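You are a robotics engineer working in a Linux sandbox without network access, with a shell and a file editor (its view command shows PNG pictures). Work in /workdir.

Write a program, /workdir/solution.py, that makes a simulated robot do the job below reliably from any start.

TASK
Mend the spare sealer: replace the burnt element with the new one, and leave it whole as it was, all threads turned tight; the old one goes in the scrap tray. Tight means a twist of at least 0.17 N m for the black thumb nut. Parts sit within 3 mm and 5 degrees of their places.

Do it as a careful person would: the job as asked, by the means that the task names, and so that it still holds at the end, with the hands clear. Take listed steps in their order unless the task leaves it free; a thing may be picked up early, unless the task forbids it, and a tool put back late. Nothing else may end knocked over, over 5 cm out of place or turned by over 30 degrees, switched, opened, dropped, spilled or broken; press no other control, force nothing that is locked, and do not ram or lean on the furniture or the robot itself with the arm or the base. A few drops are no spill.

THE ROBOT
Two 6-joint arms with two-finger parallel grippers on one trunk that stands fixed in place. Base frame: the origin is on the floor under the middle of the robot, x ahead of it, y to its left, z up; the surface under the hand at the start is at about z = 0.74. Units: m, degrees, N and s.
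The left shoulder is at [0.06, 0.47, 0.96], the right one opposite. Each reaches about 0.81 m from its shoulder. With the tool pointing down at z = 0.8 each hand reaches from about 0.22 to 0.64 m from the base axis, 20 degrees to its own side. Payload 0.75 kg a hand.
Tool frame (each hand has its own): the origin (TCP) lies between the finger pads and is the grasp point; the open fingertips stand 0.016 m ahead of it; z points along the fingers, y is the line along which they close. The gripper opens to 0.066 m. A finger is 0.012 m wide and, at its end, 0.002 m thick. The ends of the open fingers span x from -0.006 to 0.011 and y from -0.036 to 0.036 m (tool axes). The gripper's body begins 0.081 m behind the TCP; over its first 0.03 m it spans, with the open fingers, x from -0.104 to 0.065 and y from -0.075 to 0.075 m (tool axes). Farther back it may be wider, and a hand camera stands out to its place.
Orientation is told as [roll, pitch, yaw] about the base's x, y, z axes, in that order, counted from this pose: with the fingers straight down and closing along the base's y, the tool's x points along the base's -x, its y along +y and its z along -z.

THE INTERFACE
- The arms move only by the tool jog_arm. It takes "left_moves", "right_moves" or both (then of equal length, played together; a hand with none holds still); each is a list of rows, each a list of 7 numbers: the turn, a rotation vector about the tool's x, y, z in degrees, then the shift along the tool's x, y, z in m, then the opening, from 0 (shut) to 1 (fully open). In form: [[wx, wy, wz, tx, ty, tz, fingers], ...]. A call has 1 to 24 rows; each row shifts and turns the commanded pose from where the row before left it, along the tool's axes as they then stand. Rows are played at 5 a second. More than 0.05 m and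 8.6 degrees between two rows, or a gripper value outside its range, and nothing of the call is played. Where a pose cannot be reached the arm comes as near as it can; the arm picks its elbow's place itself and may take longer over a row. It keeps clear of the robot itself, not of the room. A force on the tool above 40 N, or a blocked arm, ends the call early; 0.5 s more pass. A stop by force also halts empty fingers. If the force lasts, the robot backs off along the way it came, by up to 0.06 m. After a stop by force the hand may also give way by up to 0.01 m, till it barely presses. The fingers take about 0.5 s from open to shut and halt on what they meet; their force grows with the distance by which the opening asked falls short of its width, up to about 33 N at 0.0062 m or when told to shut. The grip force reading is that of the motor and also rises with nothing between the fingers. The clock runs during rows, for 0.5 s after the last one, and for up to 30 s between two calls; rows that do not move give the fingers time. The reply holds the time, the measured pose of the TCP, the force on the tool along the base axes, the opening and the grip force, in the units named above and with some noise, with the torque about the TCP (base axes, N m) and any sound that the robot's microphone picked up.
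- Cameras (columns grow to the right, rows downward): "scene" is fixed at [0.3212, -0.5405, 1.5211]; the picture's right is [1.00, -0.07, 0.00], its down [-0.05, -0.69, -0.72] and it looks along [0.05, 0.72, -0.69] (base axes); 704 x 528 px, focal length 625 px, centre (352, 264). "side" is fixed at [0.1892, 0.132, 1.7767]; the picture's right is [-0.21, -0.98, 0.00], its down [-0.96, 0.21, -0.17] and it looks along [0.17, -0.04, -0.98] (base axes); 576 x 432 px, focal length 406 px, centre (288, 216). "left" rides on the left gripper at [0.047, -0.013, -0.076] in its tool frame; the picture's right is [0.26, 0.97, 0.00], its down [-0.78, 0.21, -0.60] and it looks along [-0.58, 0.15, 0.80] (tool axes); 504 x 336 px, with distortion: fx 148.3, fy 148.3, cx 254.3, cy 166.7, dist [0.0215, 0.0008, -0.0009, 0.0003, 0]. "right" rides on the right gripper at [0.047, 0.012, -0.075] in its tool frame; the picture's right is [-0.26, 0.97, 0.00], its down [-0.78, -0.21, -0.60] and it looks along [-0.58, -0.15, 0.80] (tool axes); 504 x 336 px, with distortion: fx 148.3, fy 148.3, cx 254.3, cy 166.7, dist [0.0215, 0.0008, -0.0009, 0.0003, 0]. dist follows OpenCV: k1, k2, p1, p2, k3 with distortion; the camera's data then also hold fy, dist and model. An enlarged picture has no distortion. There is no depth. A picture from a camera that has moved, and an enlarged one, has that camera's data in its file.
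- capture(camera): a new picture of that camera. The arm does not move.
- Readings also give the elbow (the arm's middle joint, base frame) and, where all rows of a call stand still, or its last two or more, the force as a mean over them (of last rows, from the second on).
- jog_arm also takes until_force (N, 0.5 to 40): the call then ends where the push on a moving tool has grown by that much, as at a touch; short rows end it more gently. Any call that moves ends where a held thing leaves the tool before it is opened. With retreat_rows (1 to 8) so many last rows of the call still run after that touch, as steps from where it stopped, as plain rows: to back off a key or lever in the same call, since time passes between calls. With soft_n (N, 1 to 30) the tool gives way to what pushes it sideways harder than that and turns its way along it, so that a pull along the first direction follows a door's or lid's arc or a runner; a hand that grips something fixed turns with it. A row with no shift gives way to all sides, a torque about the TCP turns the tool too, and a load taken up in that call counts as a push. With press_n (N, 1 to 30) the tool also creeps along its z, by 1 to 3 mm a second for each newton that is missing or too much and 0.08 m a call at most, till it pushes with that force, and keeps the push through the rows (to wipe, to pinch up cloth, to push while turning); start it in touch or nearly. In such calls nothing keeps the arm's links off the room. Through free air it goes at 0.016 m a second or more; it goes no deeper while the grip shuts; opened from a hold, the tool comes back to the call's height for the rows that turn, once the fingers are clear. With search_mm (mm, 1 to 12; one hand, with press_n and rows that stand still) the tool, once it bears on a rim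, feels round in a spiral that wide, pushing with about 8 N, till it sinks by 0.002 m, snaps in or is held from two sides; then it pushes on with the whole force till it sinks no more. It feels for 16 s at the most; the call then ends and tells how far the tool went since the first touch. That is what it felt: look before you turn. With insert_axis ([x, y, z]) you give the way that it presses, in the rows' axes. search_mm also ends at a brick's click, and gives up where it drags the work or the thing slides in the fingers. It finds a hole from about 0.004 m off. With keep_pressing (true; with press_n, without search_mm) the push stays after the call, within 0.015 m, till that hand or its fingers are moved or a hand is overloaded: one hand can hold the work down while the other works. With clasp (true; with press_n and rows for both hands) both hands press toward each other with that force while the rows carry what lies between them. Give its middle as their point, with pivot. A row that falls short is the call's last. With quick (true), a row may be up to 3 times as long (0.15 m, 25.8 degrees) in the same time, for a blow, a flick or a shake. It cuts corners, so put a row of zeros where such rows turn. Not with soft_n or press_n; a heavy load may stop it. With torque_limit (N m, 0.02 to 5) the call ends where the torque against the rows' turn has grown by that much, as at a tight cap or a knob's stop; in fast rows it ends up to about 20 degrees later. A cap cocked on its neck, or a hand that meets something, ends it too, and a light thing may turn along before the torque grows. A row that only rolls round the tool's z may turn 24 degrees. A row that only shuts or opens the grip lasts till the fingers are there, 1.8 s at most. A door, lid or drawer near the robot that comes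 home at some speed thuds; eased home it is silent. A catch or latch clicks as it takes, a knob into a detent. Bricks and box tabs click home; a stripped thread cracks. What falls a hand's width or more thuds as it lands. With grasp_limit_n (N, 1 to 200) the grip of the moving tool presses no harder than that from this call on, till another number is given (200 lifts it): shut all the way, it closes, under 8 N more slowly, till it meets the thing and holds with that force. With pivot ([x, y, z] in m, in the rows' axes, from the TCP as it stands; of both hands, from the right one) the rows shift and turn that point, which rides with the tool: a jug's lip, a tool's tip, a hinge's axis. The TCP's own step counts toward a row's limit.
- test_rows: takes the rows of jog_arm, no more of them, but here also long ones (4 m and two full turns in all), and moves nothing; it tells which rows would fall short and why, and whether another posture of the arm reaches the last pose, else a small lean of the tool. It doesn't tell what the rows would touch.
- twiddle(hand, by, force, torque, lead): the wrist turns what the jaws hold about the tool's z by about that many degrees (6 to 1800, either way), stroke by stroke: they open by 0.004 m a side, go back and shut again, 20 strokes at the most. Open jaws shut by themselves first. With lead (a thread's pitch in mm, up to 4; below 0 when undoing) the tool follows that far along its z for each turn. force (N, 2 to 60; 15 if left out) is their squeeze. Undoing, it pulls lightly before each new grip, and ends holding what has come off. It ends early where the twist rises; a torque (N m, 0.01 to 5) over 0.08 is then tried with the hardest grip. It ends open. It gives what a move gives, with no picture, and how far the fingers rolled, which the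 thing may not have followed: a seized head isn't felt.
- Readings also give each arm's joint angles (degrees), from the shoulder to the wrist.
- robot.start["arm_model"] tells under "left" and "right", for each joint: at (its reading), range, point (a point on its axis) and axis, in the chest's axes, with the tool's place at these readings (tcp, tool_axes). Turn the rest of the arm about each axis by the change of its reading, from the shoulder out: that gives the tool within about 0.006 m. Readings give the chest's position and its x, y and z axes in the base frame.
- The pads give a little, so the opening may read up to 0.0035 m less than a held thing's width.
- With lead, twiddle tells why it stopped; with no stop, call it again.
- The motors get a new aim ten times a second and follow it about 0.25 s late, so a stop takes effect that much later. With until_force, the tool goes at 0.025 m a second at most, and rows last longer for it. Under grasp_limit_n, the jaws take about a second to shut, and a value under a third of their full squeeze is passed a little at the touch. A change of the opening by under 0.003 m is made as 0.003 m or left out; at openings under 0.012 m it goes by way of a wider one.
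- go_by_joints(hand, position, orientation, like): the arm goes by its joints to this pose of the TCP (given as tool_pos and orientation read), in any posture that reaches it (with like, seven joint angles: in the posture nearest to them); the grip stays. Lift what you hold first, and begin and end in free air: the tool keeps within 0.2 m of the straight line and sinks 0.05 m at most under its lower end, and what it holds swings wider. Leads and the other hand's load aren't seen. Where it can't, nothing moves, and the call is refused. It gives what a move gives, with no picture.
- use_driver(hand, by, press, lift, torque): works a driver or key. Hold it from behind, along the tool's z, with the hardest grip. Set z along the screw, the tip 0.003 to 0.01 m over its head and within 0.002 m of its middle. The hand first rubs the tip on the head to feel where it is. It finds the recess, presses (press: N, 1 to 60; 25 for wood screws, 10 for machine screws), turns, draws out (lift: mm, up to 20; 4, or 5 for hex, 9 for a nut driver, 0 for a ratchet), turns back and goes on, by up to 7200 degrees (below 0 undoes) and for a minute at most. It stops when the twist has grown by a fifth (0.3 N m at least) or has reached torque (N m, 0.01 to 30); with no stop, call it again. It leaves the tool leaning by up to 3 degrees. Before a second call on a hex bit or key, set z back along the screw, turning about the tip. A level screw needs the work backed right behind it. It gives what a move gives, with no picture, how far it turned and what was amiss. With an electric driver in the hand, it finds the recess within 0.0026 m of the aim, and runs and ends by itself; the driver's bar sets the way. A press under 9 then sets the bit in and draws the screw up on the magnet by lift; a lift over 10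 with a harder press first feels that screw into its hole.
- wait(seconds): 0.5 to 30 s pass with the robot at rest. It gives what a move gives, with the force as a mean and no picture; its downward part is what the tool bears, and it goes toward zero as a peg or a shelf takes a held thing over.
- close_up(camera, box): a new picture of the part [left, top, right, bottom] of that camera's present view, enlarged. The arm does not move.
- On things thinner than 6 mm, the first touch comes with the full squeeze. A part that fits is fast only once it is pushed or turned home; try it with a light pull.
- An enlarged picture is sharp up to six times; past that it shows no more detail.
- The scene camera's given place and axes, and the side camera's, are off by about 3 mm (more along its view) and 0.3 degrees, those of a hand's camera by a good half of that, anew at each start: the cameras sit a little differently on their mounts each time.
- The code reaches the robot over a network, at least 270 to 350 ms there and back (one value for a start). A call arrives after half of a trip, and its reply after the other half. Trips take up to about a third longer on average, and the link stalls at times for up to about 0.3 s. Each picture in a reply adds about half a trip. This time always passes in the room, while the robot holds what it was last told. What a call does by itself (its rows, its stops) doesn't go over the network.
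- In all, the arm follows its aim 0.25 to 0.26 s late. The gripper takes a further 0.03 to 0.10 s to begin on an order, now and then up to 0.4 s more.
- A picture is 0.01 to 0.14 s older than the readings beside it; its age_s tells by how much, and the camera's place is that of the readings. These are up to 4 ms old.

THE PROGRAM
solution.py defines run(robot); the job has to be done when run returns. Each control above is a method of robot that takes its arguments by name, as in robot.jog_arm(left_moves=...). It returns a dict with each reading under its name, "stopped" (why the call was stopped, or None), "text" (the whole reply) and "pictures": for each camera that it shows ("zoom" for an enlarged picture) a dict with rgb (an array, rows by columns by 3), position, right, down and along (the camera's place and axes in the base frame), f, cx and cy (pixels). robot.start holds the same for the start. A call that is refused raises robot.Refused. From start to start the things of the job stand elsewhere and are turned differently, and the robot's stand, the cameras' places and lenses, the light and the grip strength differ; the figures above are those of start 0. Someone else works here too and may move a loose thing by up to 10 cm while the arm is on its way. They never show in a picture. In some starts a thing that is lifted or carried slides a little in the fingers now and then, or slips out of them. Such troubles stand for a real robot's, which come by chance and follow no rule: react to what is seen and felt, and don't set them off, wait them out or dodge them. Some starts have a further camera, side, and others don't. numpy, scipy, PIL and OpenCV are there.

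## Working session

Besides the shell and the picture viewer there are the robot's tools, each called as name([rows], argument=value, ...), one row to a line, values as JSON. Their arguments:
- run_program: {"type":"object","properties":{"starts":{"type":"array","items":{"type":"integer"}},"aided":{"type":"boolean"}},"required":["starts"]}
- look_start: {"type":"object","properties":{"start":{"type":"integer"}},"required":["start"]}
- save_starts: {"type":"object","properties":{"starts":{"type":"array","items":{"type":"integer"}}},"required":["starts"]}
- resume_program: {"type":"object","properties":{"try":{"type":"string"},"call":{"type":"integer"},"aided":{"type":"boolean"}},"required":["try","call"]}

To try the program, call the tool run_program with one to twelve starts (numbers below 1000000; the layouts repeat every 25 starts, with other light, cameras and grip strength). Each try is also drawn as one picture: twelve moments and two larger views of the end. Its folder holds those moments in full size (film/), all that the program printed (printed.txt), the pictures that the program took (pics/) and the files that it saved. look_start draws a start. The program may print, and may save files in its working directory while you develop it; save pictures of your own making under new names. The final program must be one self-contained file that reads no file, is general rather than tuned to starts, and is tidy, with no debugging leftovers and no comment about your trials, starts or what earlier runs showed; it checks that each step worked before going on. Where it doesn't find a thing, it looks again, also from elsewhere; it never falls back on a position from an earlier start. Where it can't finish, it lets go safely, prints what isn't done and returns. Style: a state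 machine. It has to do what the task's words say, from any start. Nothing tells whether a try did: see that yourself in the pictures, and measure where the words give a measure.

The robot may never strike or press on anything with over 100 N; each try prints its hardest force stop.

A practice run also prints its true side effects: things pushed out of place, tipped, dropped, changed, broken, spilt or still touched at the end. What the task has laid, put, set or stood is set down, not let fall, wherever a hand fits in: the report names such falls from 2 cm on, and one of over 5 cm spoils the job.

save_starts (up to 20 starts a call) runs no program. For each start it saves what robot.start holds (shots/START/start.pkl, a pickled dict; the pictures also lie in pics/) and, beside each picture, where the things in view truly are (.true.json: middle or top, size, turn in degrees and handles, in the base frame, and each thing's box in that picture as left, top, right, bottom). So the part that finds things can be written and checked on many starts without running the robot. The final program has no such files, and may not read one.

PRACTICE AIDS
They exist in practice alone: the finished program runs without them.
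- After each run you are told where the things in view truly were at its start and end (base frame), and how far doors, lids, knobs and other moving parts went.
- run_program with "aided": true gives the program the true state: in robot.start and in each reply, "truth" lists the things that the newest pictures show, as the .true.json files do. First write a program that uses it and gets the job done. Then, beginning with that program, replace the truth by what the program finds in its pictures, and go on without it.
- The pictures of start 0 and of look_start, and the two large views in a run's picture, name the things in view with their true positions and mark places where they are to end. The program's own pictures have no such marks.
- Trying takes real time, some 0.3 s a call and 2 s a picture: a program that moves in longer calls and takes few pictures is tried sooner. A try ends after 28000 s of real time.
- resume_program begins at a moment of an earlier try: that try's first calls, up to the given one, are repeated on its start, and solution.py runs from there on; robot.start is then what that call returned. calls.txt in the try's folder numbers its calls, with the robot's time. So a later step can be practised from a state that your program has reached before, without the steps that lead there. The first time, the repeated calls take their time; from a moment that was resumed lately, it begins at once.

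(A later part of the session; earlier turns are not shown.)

View /tmp/a.png

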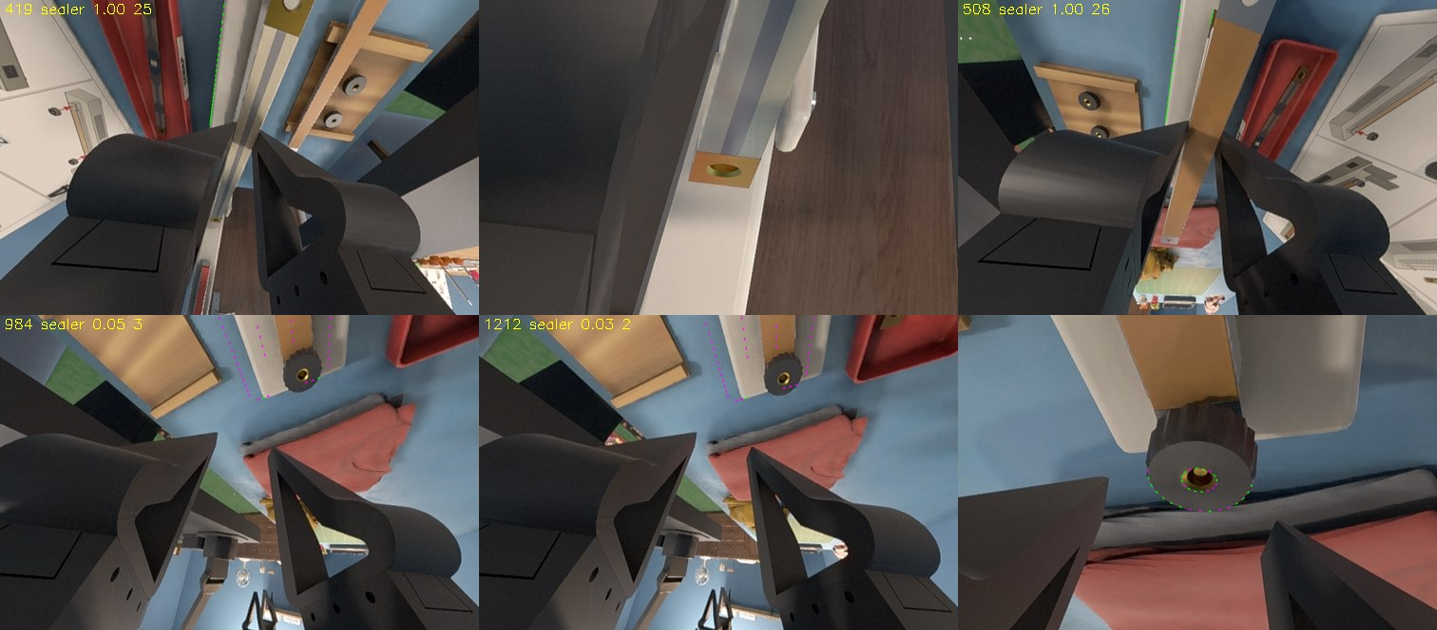

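```bash
cd /workdir && wc -l src/* && cat src/g_job.py
```

```text
  101 src/a_head.py
  202 src/b_vision.py
  128 src/c_shapes.py
  252 src/d_arm.py
  266 src/e_scene.py
  233 src/f_room.py
  326 src/g_job.py
 1508 total


# ---------------------------------------------------------------- the job

class Missing(Trouble):
    def __init__(self, thing):
        super().__init__(f"the {thing.name} is not where it was")
        self.thing = thing


class Job:
    """The state machine. A state does one step and checks it, or raises Trouble; decide picks the state that follows."""

    PATIENCE = 9

    def __init__(self, robot):
        self.link = Link(robot)
        self.arms = [Arm(self.link, hand) for hand in HANDS]
        self.scene = scene = Scene(self.link, self.arms)
        self.room = Room(scene)
        front, rear = scene.nuts
        self.tasks = [(front, scene.rest), (rear, scene.rest), (scene.cover, scene.rest), (scene.burnt, scene.tray),
                      (scene.new, scene.sealer), (scene.cover, scene.sealer), (rear, scene.sealer), (front, scene.sealer)]
        self.arm, self.surveyed, self.uncalibrated, self.missing, self.tight = self.arms[0], False, list(self.arms), [], []
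        self.troubles, self.fewest = 0, len(self.tasks)

    def run(self):
        state = self.decide()
        while state:
            try:
                state()
                state = self.decide()
            except Trouble as why:
                print(f"{state.__name__}: {why}")
                self.troubles += 1
                if isinstance(why, Missing):
                    self.missing[:0] = [self.scene.rest] * (why.thing.holder is self.scene.rest) + [why.thing]
                state = self.back_off if self.troubles <= self.PATIENCE else None
        self.finish()

    def decide(self):
        if not self.surveyed:
            return self.survey
        if self.uncalibrated:
            return self.calibrate
        if self.missing:
            return self.search
        while self.tasks and self.is_done(*self.tasks[0]):
            self.tasks.pop(0)
        if len(self.tasks) < self.fewest:
            self.troubles, self.fewest = 0, len(self.tasks)
        if not self.tasks:
            return None
        part, goal = self.tasks[0]
        if self.arm.load:
            return self.fit if goal is self.scene.sealer else self.set_down
        if part.is_nut and self.scene.mounted(part):
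            return self.tighten if goal is self.scene.sealer else self.undo
        return self.take

    def is_done(self, part, goal):
        return part.holder is goal and (part in self.tight or not (part.is_nut and goal is self.scene.sealer))

    # ------------------------------------------------------------ pieces of the states

    def use(self, arm):
        if arm is not self.arm:
            self.room.travel(self.arm, self.arm.home)
            self.arm = arm

    def look(self, thing):
        if not self.scene.watch(self.arm, thing):
            raise Missing(self.scene.sealer if self.scene.mounted(thing) and not self.scene.sealer.seen else thing)

    def rise(self, pace=10):
        self.arm.move(self.room.above(self.arm, self.arm.pose_at(self.arm.aim)), pace=pace)

    def close_in(self, thing, aim, height, opening):
        """Come from above to height mm over the tool pose aim(), which follows what is seen of the thing on the way."""
        arm, room, planned = self.arm, self.room, aim()
        room.travel(arm, room.standoff(arm, room.above(arm, planned), opening), opening)
        self.look(thing)
        if gap(planned, aim()) > 20 * MM:
            raise Trouble(f"the {thing.name} has moved")
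        low = shift(z=height * MM) @ aim()
        room.travel(arm, room.above(arm, low))
        if self.room.lowest(arm, low) < TRAVEL_HEIGHT:
            arm.move(low)
        self.look(thing)

    def seize(self, part, force=200):
        self.arm.grip(0, force)
        if abs(self.arm.width + 0.7 - 2 * part.box[1, 1]) > 3:
            raise Trouble(f"the fingers did not close on the {part.name}")

    def carry(self, part):
        part.put(part.pose, self.arm)
        part.local[1, 3] = 0
        self.arm.load = part

    def release(self, holder):
        """Let go of the load, rise, and see where it has come to lie."""
        part, self.arm.load = self.arm.load, None
        part.put(flat(*part.pose[:2, 3], heading(part.pose), TABLE + self.scene.level(part, holder) * MM), holder)
        self.arm.grip(gape(part) - 4)
        self.rise()
        self.look(part)
        self.scene.lodge(part)
        if part.holder is not holder:
            raise Trouble(f"the {part.name} does not lie right on the {holder.name}")

    def prepare_turning(self, nut, way, suits=lambda arm, lean: True):
        """Choose a hand and its strokes (way 1 undoes), and bring it to the start of the first: lean, yaws."""
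        options = sorted([(*each, arm) for arm in self.arms for each in self.room.strokes(arm, nut)], key=lambda each: -each[0])
        choice = next((each for each in options if suits(each[3], each[1])), None)
        if choice is None:
            raise Trouble(f"no hand can turn the {nut.name}")
        _, lean, yaws, arm = choice
        yaws = yaws[::way]
        self.use(arm)
        self.close_in(nut, lambda: nut_grasp(nut.pose[:3, 3], yaws[-1], lean), 18, gape(nut))
        arm.move(*[nut_grasp(nut.pose[:3, 3] + 18 * MM * EZ, yaw, lean) for yaw in yaws[::-1]], pace=20)
        self.look(nut)
        arm.settle(nut_grasp(nut.pose[:3, 3] + 15 * MM * EZ, yaws[0], lean), within=1.5)
        arm.move(nut_grasp(nut.pose[:3, 3], yaws[0], lean), pace=5)
        return lean, yaws

    def stroke(self, nut, lean, yaws, force, pull):
        """Grip the nut and turn it, pulling it up by pull mm (or pressing); returns how far the hand rose (mm)."""
        arm = self.arm
        self.look(nut)
        poses = [nut_grasp(nut.pose[:3, 3] + z * MM * EZ, yaw, lean) for yaw, z in zip(yaws, np.linspace(0, pull, len(yaws)))]
        arm.settle(poses[0], within=1.2)
        self.seize(nut, force)
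        before = arm.pose[2, 3]
        arm.move(*poses[1:], pace=20, free=False)
        self.scene.bearings.doubt(2, 1)
        return (arm.pose[2, 3] - before) / MM

    def follows(self, height):
        """Whether what the fingers hold comes along as the hand rises by this many mm."""
        before = self.arm.pose[2, 3]
        self.arm.move(shift(z=height * MM) @ self.arm.pose_at(self.arm.aim), pace=3, free=False)
        return self.arm.pose[2, 3] - before > 0.6 * height * MM

    def swing_back(self, nut, lean, yaws):
        poses = [nut_grasp(nut.pose[:3, 3], yaw, lean) for yaw in yaws[::-1]]
        self.arm.move(poses[0], opening=gape(nut), hold=2, free=False)
        self.arm.move(*poses[1:], pace=20)

    # ------------------------------------------------------------ the states

    def survey(self):
        """Take the hands out of the fixed cameras' way and find the things roughly."""
        scene = self.scene
        for arm in self.arms:
            _, y, z = arm.pose[:3, 3]
            arm.move(pointing_down(np.array([arm.home[0, 3], y, max(z, 0.98)]), np.pi), arm.home, pace=35)
        views = scene.fixed_views()
        scene.sealer.put(flat(0.45, 0, -np.pi / 2))
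        for thing, around in ((scene.sealer, scene.sealer), (scene.rest, scene.sealer), (scene.tray, scene.sealer), (scene.new, scene.rest)):
            found = scene.candidates(thing, views, around.pose, 0.12 if thing is scene.new else 0.28, 40)
            thing.put(found[0] if found else around.pose)
        scene.bearings.begin(scene.sealer.pose)
        scene.new.put(scene.new.pose, scene.rest)
        self.surveyed, self.missing = True, [scene.tray, scene.rest, scene.new]

    def calibrate(self):
        """Find where a hand's camera sits, and by the sight of the sealer where the hand truly is."""
        arm, sealer = self.uncalibrated[0], self.scene.sealer
        self.use(arm)
        for T in self.room.vantages(arm, apply(sealer.pose, (0.02, 0, 0.05)), 0.25):
            self.room.travel(arm, T)
            if arm.fit_mount() and self.scene.search(arm, sealer, sealer.pose):
                self.uncalibrated.pop(0)
                return
        raise Trouble(f"the {arm.hand} hand's camera shows no sealer")

    def search(self):
        """Look for a missing thing from above its last place, then where the fixed cameras suggest."""
        thing, scene, arm = self.missing[0], self.scene, self.arm
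        last = thing.pose
        thing.put(last)
        if thing is scene.sealer:
            scene.bearings.doubt(15, 4)

        def places():
            yield last
            self.room.travel(arm, arm.home)
            yield from scene.candidates(thing, scene.fixed_views(), last, 0.25, 90)[:3]
            yield from [shift(x, y) @ last for x, y in ((0, 0.1), (0, -0.1), (0.1, 0), (-0.08, 0))]

        found = scene.search(arm, thing, last)
        for T in [] if found else places():
            vantage = next(self.room.vantages(arm, T[:3, 3], 0.22), None)
            if vantage is not None:
                self.room.travel(arm, vantage, OPENING)
                found = scene.search(arm, thing, T)
                if found:
                    break
        if not found:
            raise Trouble(f"the {thing.name} is not to be found")
        self.missing.pop(0)

    def undo(self):
        nut, goal = self.tasks[0]
        lean, yaws = self.prepare_turning(
            nut, 1, lambda arm, lean: self.room.spot(arm, nut, nut_grasp(np.zeros(3), 0, lean), goal, nut.pose) is not None)
        for turns in np.arange(1, 10 * 2 * np.pi / np.ptp(yaws)) * np.ptp(yaws) / (2 * np.pi):
            nearly_off = turns > 4.5 or nut.local[2, 3] > (NUT_SEAT + 3) * MM
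            rose = self.stroke(nut, lean, yaws, 200, 5 * nearly_off)
            if nearly_off and rose > 2.5 and self.follows(5):
                nut.put(self.arm.pose @ inv(nut_grasp(np.zeros(3), 0, lean)))
                self.carry(nut)
                self.rise(pace=4)
                return
            self.swing_back(nut, lean, yaws)
        raise Trouble(f"the {nut.name} does not come off")

    def take(self):
        part, goal = self.tasks[0]
        way = pick(self.room.ways(self.arms, part, goal))
        if way is None:
            raise Trouble(f"no hand can bring the {part.name} to the {goal.name}")
        _, arm, hold, T = way
        part.put(T, part.holder)
        self.use(arm)
        self.close_in(part, lambda: part.pose @ hold, 18, gape(part))
        arm.settle(shift(z=14 * MM) @ part.pose @ hold, within=1.5)
        arm.move(part.pose @ hold, pace=4)
        arm.settle(part.pose @ hold, tries=2)
        self.seize(part)
        self.carry(part)
        arm.move(shift(z=24 * MM) @ arm.pose_at(arm.aim), pace=3)
        self.rise()

    def destination(self):
        """A function that gives the tool pose at which the load lies on a free spot of the task's goal."""
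        part, goal = self.tasks[0]
        spot = self.room.spot(self.arm, part, inv(part.local), goal, part.pose)
        if spot is None:
            raise Trouble(f"the {self.arm.hand} hand cannot bring the {part.name} to the {goal.name}")
        return lambda z=0: shift(z=z * MM) @ goal.pose @ spot[1] @ inv(part.local)

    def set_down(self):
        (part, goal), arm = self.tasks[0], self.arm
        aim = self.destination()
        self.close_in(goal, aim, 30, arm.width)
        arm.settle(aim(22), within=2)
        arm.move(aim(-1), pace=4, free=False)
        self.release(goal)

    def fit(self):
        """Lower the load onto its studs."""
        part, arm, scene = self.arm.load, self.arm, self.scene
        aim = self.destination()
        hover = STUD_TOP + 5 - part.seat[2, 3] / MM - (7.5 if part is scene.cover else 0)
        depth = THREAD * part.is_nut
        self.close_in(scene.sealer, aim, hover + 3, arm.width)
        for _ in range(5):
            arm.settle(aim(hover), apply(part.local, part.marks), within=0.6)
            self.look(scene.sealer)
            say('hover', scene.misfit(part))
            if part.seen and scene.misfit(part)[0] < 1.0:
                break
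        if not part.seen or scene.misfit(part)[0] > 2.5:
            raise Trouble(f"the {part.name} could not be lined up with its studs")
        arm.move(aim(depth - 2), pace=2, free=False)
        self.look(scene.sealer)
        aside, high = scene.misfit(part)
        say('fit', aside, high)
        if aside > 3 or high > depth + 2.5:
            raise Trouble(f"the {part.name} did not go onto its studs")
        self.release(scene.sealer)
        say('fitted', scene.misfit(part))

    def tighten(self):
        nut = self.tasks[0][0]
        lean, yaws = self.prepare_turning(nut, -1)
        for turns in np.arange(1, 7.5 * 2 * np.pi / np.ptp(yaws)) * np.ptp(yaws) / (2 * np.pi):
            rose = self.stroke(nut, lean, yaws, 8, -3)
            say('tighten', f'{turns:.2f} z {nut.local[2, 3] / MM:.2f} rose {rose:.1f} roll torque {self.arm.reading("wrist_torque") @ self.arm.pose[:3, 2]:.3f}', self.arm.reading('wrist_torque'), self.arm.reading('grasp_force'), self.arm.width)
            self.swing_back(nut, lean, yaws)
        self.rise()
        self.tight.append(nut)

    def back_off(self):
        """After trouble: note what has slipped out, let go of what is not being carried, and rise.

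        A load that keeps giving trouble is put back, to be taken anew.
        """
        arm, part = self.arm, self.arm.load
        detour = part, self.scene.sealer if part is self.scene.burnt else self.scene.rest
        if part and arm.width < 2 * part.box[1, 1] - 5:
            part.put(part.pose)
            arm.load = None
            self.missing.insert(0, part)
        elif part and self.troubles % 3 == 0 and self.tasks[0] != detour:
            self.tasks.insert(0, detour)
        if not arm.load:
            arm.grip(max(arm.opening, min(OPENING, arm.width + 10)))
        if self.surveyed:
            self.rise(pace=5)

    def finish(self):
        """Put down what is still held, take the hand away and tell how things stand."""
        arm, undone = self.arm, [task for task in self.tasks]
        try:
            if arm.load:
                drop = self.room.lowest(arm, arm.pose) - self.scene.floor(arm.load.pose[:3, 3]) - 12 * MM
                arm.move(shift(z=-max(drop, 0)) @ arm.pose, pace=4, free=False)
                arm.load = None
            arm.grip(min(OPENING, arm.width + 10))
            if self.surveyed:
                self.rise()
                self.room.travel(arm, arm.home)
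        except Trouble as why:
            print(f"finish: {why}")
        for part, goal in undone:
            print(f"Not done: {part.name} to the {goal.name}")
        if not undone:
            print("Done: the new element is in, the cover is on, both nuts are tight and the old element is in the tray.")


def run(robot):
    Job(robot).run()
```

```bash
cd /workdir && cat src/a_head.py src/d_arm.py
```

```text
"""Mend the spare sealer: nuts off, cover off, change the element, cover on, nuts tight."""
import copy

import cv2
import numpy as np
from scipy.spatial.transform import Rotation

MM, DEG = 0.001, np.pi / 180
EX, EY, EZ = np.eye(3)
TABLE = 0.74
HANDS = ("left", "right")


class Trouble(Exception):
    """A step did not work; the state machine decides what to do about it."""


# ---------------------------------------------------------------- rigid motions

def unit(v):
    v = np.asarray(v, float)
    return v / (np.linalg.norm(v, axis=-1, keepdims=True) + 1e-12)


def turn(w):
    return cv2.Rodrigues(np.asarray(w, float))[0]


def frame(R=np.eye(3), p=(0, 0, 0)):
    T = np.eye(4)
    T[:3, :3], T[:3, 3] = R, p
    return T


def shift(x=0.0, y=0.0, z=0.0):
    return frame(p=(x, y, z))


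def spin(w, about=(0, 0, 0)):
    R = turn(w)
    return frame(R, about - R @ about)


def twist(x):
    return frame(turn(x[3:]), x[:3])


def untwist(T):
    return np.r_[T[:3, 3], Rotation.from_matrix(T[:3, :3]).as_rotvec()]


def flat(x, y, yaw, z=TABLE):
    return frame(turn(EZ * yaw), (x, y, z))


def inv(T):
    return frame(T[:3, :3].T, -T[:3, :3].T @ T[:3, 3])


def apply(T, P):
    return np.asarray(P) @ T[:3, :3].T + T[:3, 3]


def heading(T):
    return np.arctan2(T[1, 0], T[0, 0])


def tilt(T):
    return np.arccos(np.clip(T[2, 2], -1, 1))


def unrolled(T):
    """The same pose with its y axis level."""
    y = unit(np.cross(EZ, T[:3, 0]))
    return frame(np.c_[T[:3, 0], y, np.cross(T[:3, 0], y)], T[:3, 3])


def gap(A, B):
    return np.linalg.norm(A[:3, 3] - B[:3, 3])


def between(A, B, step, angle):
    """Poses on the straight way from A to B, B included."""
    d = untwist(inv(A) @ B)
    n = int(np.ceil(max(np.linalg.norm(d[:3]) / step, np.linalg.norm(d[3:]) / angle, 1)))
    return [A @ twist(d * (i + 1) / n) for i in range(n)]


def wire(box, pitch=8):
    """Points along the edges of a box (mm), in metres."""
    lo, hi = np.array(box, float)
    axes = [np.linspace(a, b, int((b - a) / pitch) + 2) for a, b in zip(lo, hi)]
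    P = np.stack(np.meshgrid(*axes), -1).reshape(-1, 3)
    return P[((P == lo) | (P == hi)).sum(1) >= 2] * MM


def pointing_down(p, yaw, lean=0.0, grip=(0, 0, 0)):
    """Tool pose with its point grip at p, its x toward yaw and the wrist leant toward that side."""
    R = turn(EZ * yaw) @ turn(EY * lean) @ np.diag([1.0, -1, -1])
    return frame(R, p - R @ grip)


# ---------------------------------------------------------------- the arms

def read_pose(position, angles):
    return frame(Rotation.from_euler("xyz", angles, degrees=True).as_matrix() * (-1, 1, -1), position)


class Chain:
    """The six joints of one arm; angles in radians."""

    SAG = np.array([0, 1.54, 1.42, 5.0, 3.5, 0]) * DEG
    PLAY = np.array([0.23, 0.12, 0.19, 0.11, 0.11, 0.29]) * DEG
    DRAG = np.array([0, 0.79, 0.68, 0, 0, 0]) * DEG

    def __init__(self, start, hand):
        model = start["arm_model"][hand]
        self.used = [i for i, a in enumerate(model["axis"]) if np.linalg.norm(a) > 0.5]
        chest = frame(np.array(start["chest axes"]).T, start["chest position"])
        self.at = np.array(model["at"])[self.used] * DEG
        self.range = np.array(model["range"])[self.used] * DEG
        self.points = apply(chest, np.array(model["point"])[self.used])
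        self.axes = unit(np.array(model["axis"])[self.used] @ chest[:3, :3].T)
        self.tool = chest @ frame(Rotation.from_matrix(np.array(model["tool_axes"]).T).as_matrix(), model["tcp"])
        self.shoulder = self.points[1]

    def links(self, q):
        T, axes, points = np.eye(4), [], []
        for axis, point, angle in zip(self.axes, self.points, q - self.at):
            axes.append(T[:3, :3] @ axis)
            points.append(apply(T, point))
            T = T @ spin(axis * angle, point)
        return T @ self.tool, np.array(axes), np.array(points)

    def pose(self, q):
        return self.links(q)[0]

    def trail(self, q):
        """By how much each joint sags under gravity, and the play that friction gives it to either side."""
        T, axes, points = self.links(q)
        masses = ((0.5, 1, (points[1] + points[2]) / 2), (0.7, 3, (points[2] + points[4]) / 2), (1.0, 5, apply(T, -0.11 * EZ)))
        load = sum(m * np.cross(axes, at - points)[:, 2] * (np.arange(6) <= last) for m, last, at in masses)
        return self.SAG * load, self.PLAY + self.DRAG * np.abs(load)

    def solve(self, goal, q):
        """Joint angles near q for this pose, and whether they reach it."""
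        for _ in range(30):
            T, axes, points = self.links(q)
            miss = np.r_[goal[:3, 3] - T[:3, 3], cv2.Rodrigues(goal[:3, :3] @ T[:3, :3].T)[0].ravel()]
            if np.abs(miss).max() < 2e-5:
                return q, True
            J = np.vstack([np.cross(axes, T[:3, 3] - points).T, axes.T])
            d = np.linalg.solve(J.T @ J + 1e-6 * np.eye(6), J.T @ miss)
            q = q + d * min(1.0, 0.6 / np.abs(d).max())
        return q, False

    def posture(self, goal):
        """Joint angles for this pose with the elbow up, and the degrees to spare at the tightest joint (below 0: none)."""
        wrist = apply(goal, -0.2 * EZ) - self.shoulder
        beyond = (np.linalg.norm(wrist) - 0.61) / MM
        if beyond > 0:
            return None, -10 - beyond / 5
        toward = np.arctan2(wrist[1], wrist[0])
        roll = (heading(goal) - toward) % (2 * np.pi) - np.pi
        up = np.sign(self.axes[0, 2])
        q, solved = self.solve(goal, np.array([up * toward, 0.5, 1.2, 0, 1.3, -up * roll]))
        spare = min(*(q - self.range[:, 0]), *(self.range[:, 1] - q), (q[2] - 18 * DEG) / 2, q[4] - 7 * DEG)
        return (q, spare / DEG) if solved else (None, -10)


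class Arm:
    """One arm. Poses are true ones: the readings corrected by what the hand's camera has shown.

    Friction lets each joint trail its command, so the command is led by that play in the joint's direction.
    """

    def __init__(self, link, hand):
        self.link, self.hand, self.side = link, hand, 1 if hand == "left" else -1
        self.chain = Chain(link.state, hand)
        self.error = np.zeros(12)
        self.told_mount = inv(self.chain.tool) @ View(link.robot.start["pictures"][hand]).pose
        self.mount = self.told_mount
        self.home = pointing_down(np.array([0.26, 0.44 * self.side, 1.0]), np.pi)
        self.opening, self.load = self.width, None
        self.bias = np.zeros(6)
        self.anchor()

    def anchor(self):
        """Rows are relative, so give the arm one absolute command: to stay where it is."""
        self.aim, self.way = self.joints, np.zeros(6)
        T = self.order()
        position = T[:3, 3].round(4)
        angles = Rotation.from_matrix(T[:3, :3] * (-1, 1, -1)).as_euler("xyz", degrees=True).round(1)
        self.link.call("go_by_joints", hand=self.hand, position=position.tolist(), orientation=angles.tolist(),
                       like=self.reading("joint angles").tolist())
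        self.command = read_pose(position, angles)

    def order(self):
        """The command that holds the joints at their aim."""
        sag, play = self.chain.trail(self.aim)
        T = self.chain.pose(self.aim + sag + self.way * play)
        return frame(turn(self.bias[3:]) @ T[:3, :3], T[:3, 3] + self.bias[:3])

    def reading(self, name):
        return np.array(self.link.state[f"{self.hand}_{name}"])

    @property
    def width(self):
        return float(self.reading("grip_width")) / MM

    @property
    def joints(self):
        T = read_pose(self.reading("tool_pos"), self.reading("orientation"))
        return self.chain.solve(T, self.reading("joint angles")[self.chain.used] * DEG)[0]

    def pose_at(self, q, error=None):
        error = self.error if error is None else error
        return self.chain.pose(q + error[:6]) @ twist(error[6:])

    @property
    def pose(self):
        return self.pose_at(self.joints)

    def posture(self, T):
        """Joint angles for this true pose, or None, and the degrees to spare."""
        q, spare = self.chain.posture(T @ inv(twist(self.error[6:])))
        return q - self.error[:6] if spare > 0 else None, spare

    def joints_for(self, poses):
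        path, q = [], self.aim + self.error[:6]
        for T in poses:
            q, solved = self.chain.solve(T @ inv(twist(self.error[6:])), q)
            if not solved:
                raise Trouble(f"the {self.hand} hand cannot reach there")
            path.append(q - self.error[:6])
        return path

    def row(self, q, opening):
        self.way = np.clip(self.way + 8 * (q - self.aim) / self.chain.trail(q)[1], -1, 1)
        self.aim, self.opening = q, opening
        d = untwist(inv(self.command) @ self.order())
        w, t = (d[3:] / DEG).round(2), d[:3].round(4)
        self.command = self.command @ twist(np.r_[t, w * DEG])
        return [*w.tolist(), *t.tolist(), float(np.clip(opening / OPENING, 0, 1))]

    def play_rows(self, steps, **options):
        """Play (joints, opening in mm) steps; returns why the robot stopped early, if it did."""
        for i in range(0, len(steps), 24):
            rows = [self.row(q, opening) for q, opening in steps[i:i + 24]]
            reply = self.link.call("jog_arm", **{self.hand + "_moves": rows}, **options)
            if reply["stopped"] or "out of reach" in reply["text"]:
                self.anchor()
                return reply["stopped"] or "out of reach"
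        return None

    def sweep(self, postures, pace=30):
        """Joint angles that run evenly through these postures, pace mm a row at the most."""
        path = []
        for a, b in zip(postures, postures[1:]):
            poses = [self.chain.pose(a + (b - a) * s) for s in np.linspace(0, 1, 5)]
            d = np.array([untwist(inv(A) @ B) for A, B in zip(poses, poses[1:])])
            n = int(4 * max(np.linalg.norm(d[:, :3], axis=1).max() / (pace * MM), np.linalg.norm(d[:, 3:], axis=1).max() / (6.5 * DEG))) + 1
            path += [a + (b - a) * (i + 1) / n for i in range(n)]
        return path

    def learn(self):
        """After a move through free air: go on from where the joints are, and put what they missed by down to bias."""
        q = self.joints
        T, axes, points = self.chain.links(q)
        short, play = self.aim - q, self.chain.trail(q)[1]
        way = np.where(np.abs(self.way) == 1, self.way, np.clip(self.way + short / play, -1, 1))
        rest = short - (way - self.way) * play
        self.bias += 0.2 * np.r_[rest @ np.cross(axes, T[:3, 3] - points), rest @ axes]
        self.aim, self.way = q, way

    def follow(self, path, opening=None, hold=1, free=True):
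        opening = self.opening if opening is None else opening
        stopped = self.play_rows([(q, opening) for q in path + path[-1:] * hold])
        if stopped:
            raise Trouble(f"the {self.hand} hand was stopped: {stopped}")
        if free:
            self.learn()

    def move(self, *goals, pace=10, **how):
        """Straight lines through the goals, pace mm a row."""
        poses = [self.pose_at(self.aim)]
        for T in goals:
            poses += between(poses[-1], T, pace * MM, 6.5 * DEG)
        self.follow(self.joints_for(poses[1:]), **how)

    def grip(self, opening, force=200):
        self.play_rows([(self.aim, opening)] * 2, grasp_limit_n=force)

    def settle(self, T, points=((0, 0, 0.012),), within=1.0, tries=5):
        """Correct until these points of the tool lie within so many mm of where T puts them (height counts half)."""
        for n in range(tries + 1):
            miss = np.linalg.norm((apply(self.pose, points) - apply(T, points)) * (1, 1, 0.5), axis=1).max() / MM
            if miss < within * (1 + 0.15 * n) or n == tries:
                return miss
            self.move(T, pace=5)

    def look(self, points=()):
        """The hand camera's whole view, then a close-up of each of these points that it shows."""
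        whole = np.array([504.0, 336])
        views = [self.view(np.r_[0, 0, whole])]
        for point in points:
            P = apply(inv(views[0].pose), point)
            centre, size = views[0].pixels(P), whole / np.clip(32 * P[2], 1.5, 6)
            if views[0].sees(centre + np.array([(0, 0), (-6, 0), (6, 0), (0, -6), (0, 6)])).any():
                corner = np.clip(centre - size / 2, 0, whole - size)
                views.append(self.view(np.r_[corner, corner + size]))
        return views

    def view(self, box):
        view = self.link.picture(self.hand, box)
        view.joints = self.chain.solve(view.pose @ inv(self.told_mount), self.joints)[0]
        view.pose = self.pose_at(view.joints) @ self.mount
        for side in (-1, 1):
            view.hide(apply(inv(self.mount), finger_corners(self.width, side)))
        return view

    def fit_mount(self):
        """Find the camera's true place on the hand from the outline of the fingertips."""
        T, cov = inv(self.told_mount), spread(2.5, 2.5, 2.5, 0.02, 0.02, 0.02)
        for opening in (20, OPENING):
            self.grip(opening)
            self.link.call("wait", seconds=0.5)
            view = self.link.picture(self.hand, (189, 110, 315, 194))
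            fit = Fit([view], T, lambda eye: finger_edges(self.width), cov, reach=13)
            if fit.share < 0.6:
                return False
            T, cov = fit.T, fit.cov
        self.mount = inv(T)
        return True


class Link:
    """The robot and its latest readings."""

    def __init__(self, robot):
        self.robot, self.state = robot, dict(robot.start)
        self.fixed = {name: pic["rgb"].shape[1::-1] for name, pic in robot.start["pictures"].items() if name not in HANDS}

    def call(self, control, **arguments):
        try:
            reply = getattr(self.robot, control)(**arguments)
        except self.robot.Refused as why:
            raise Trouble(f"{control} was refused: {why}")
        self.state.update(reply)
        return reply

    def picture(self, camera, box):
        return View(self.call("close_up", camera=camera, box=[float(v) for v in box])["pictures"]["zoom"])
```

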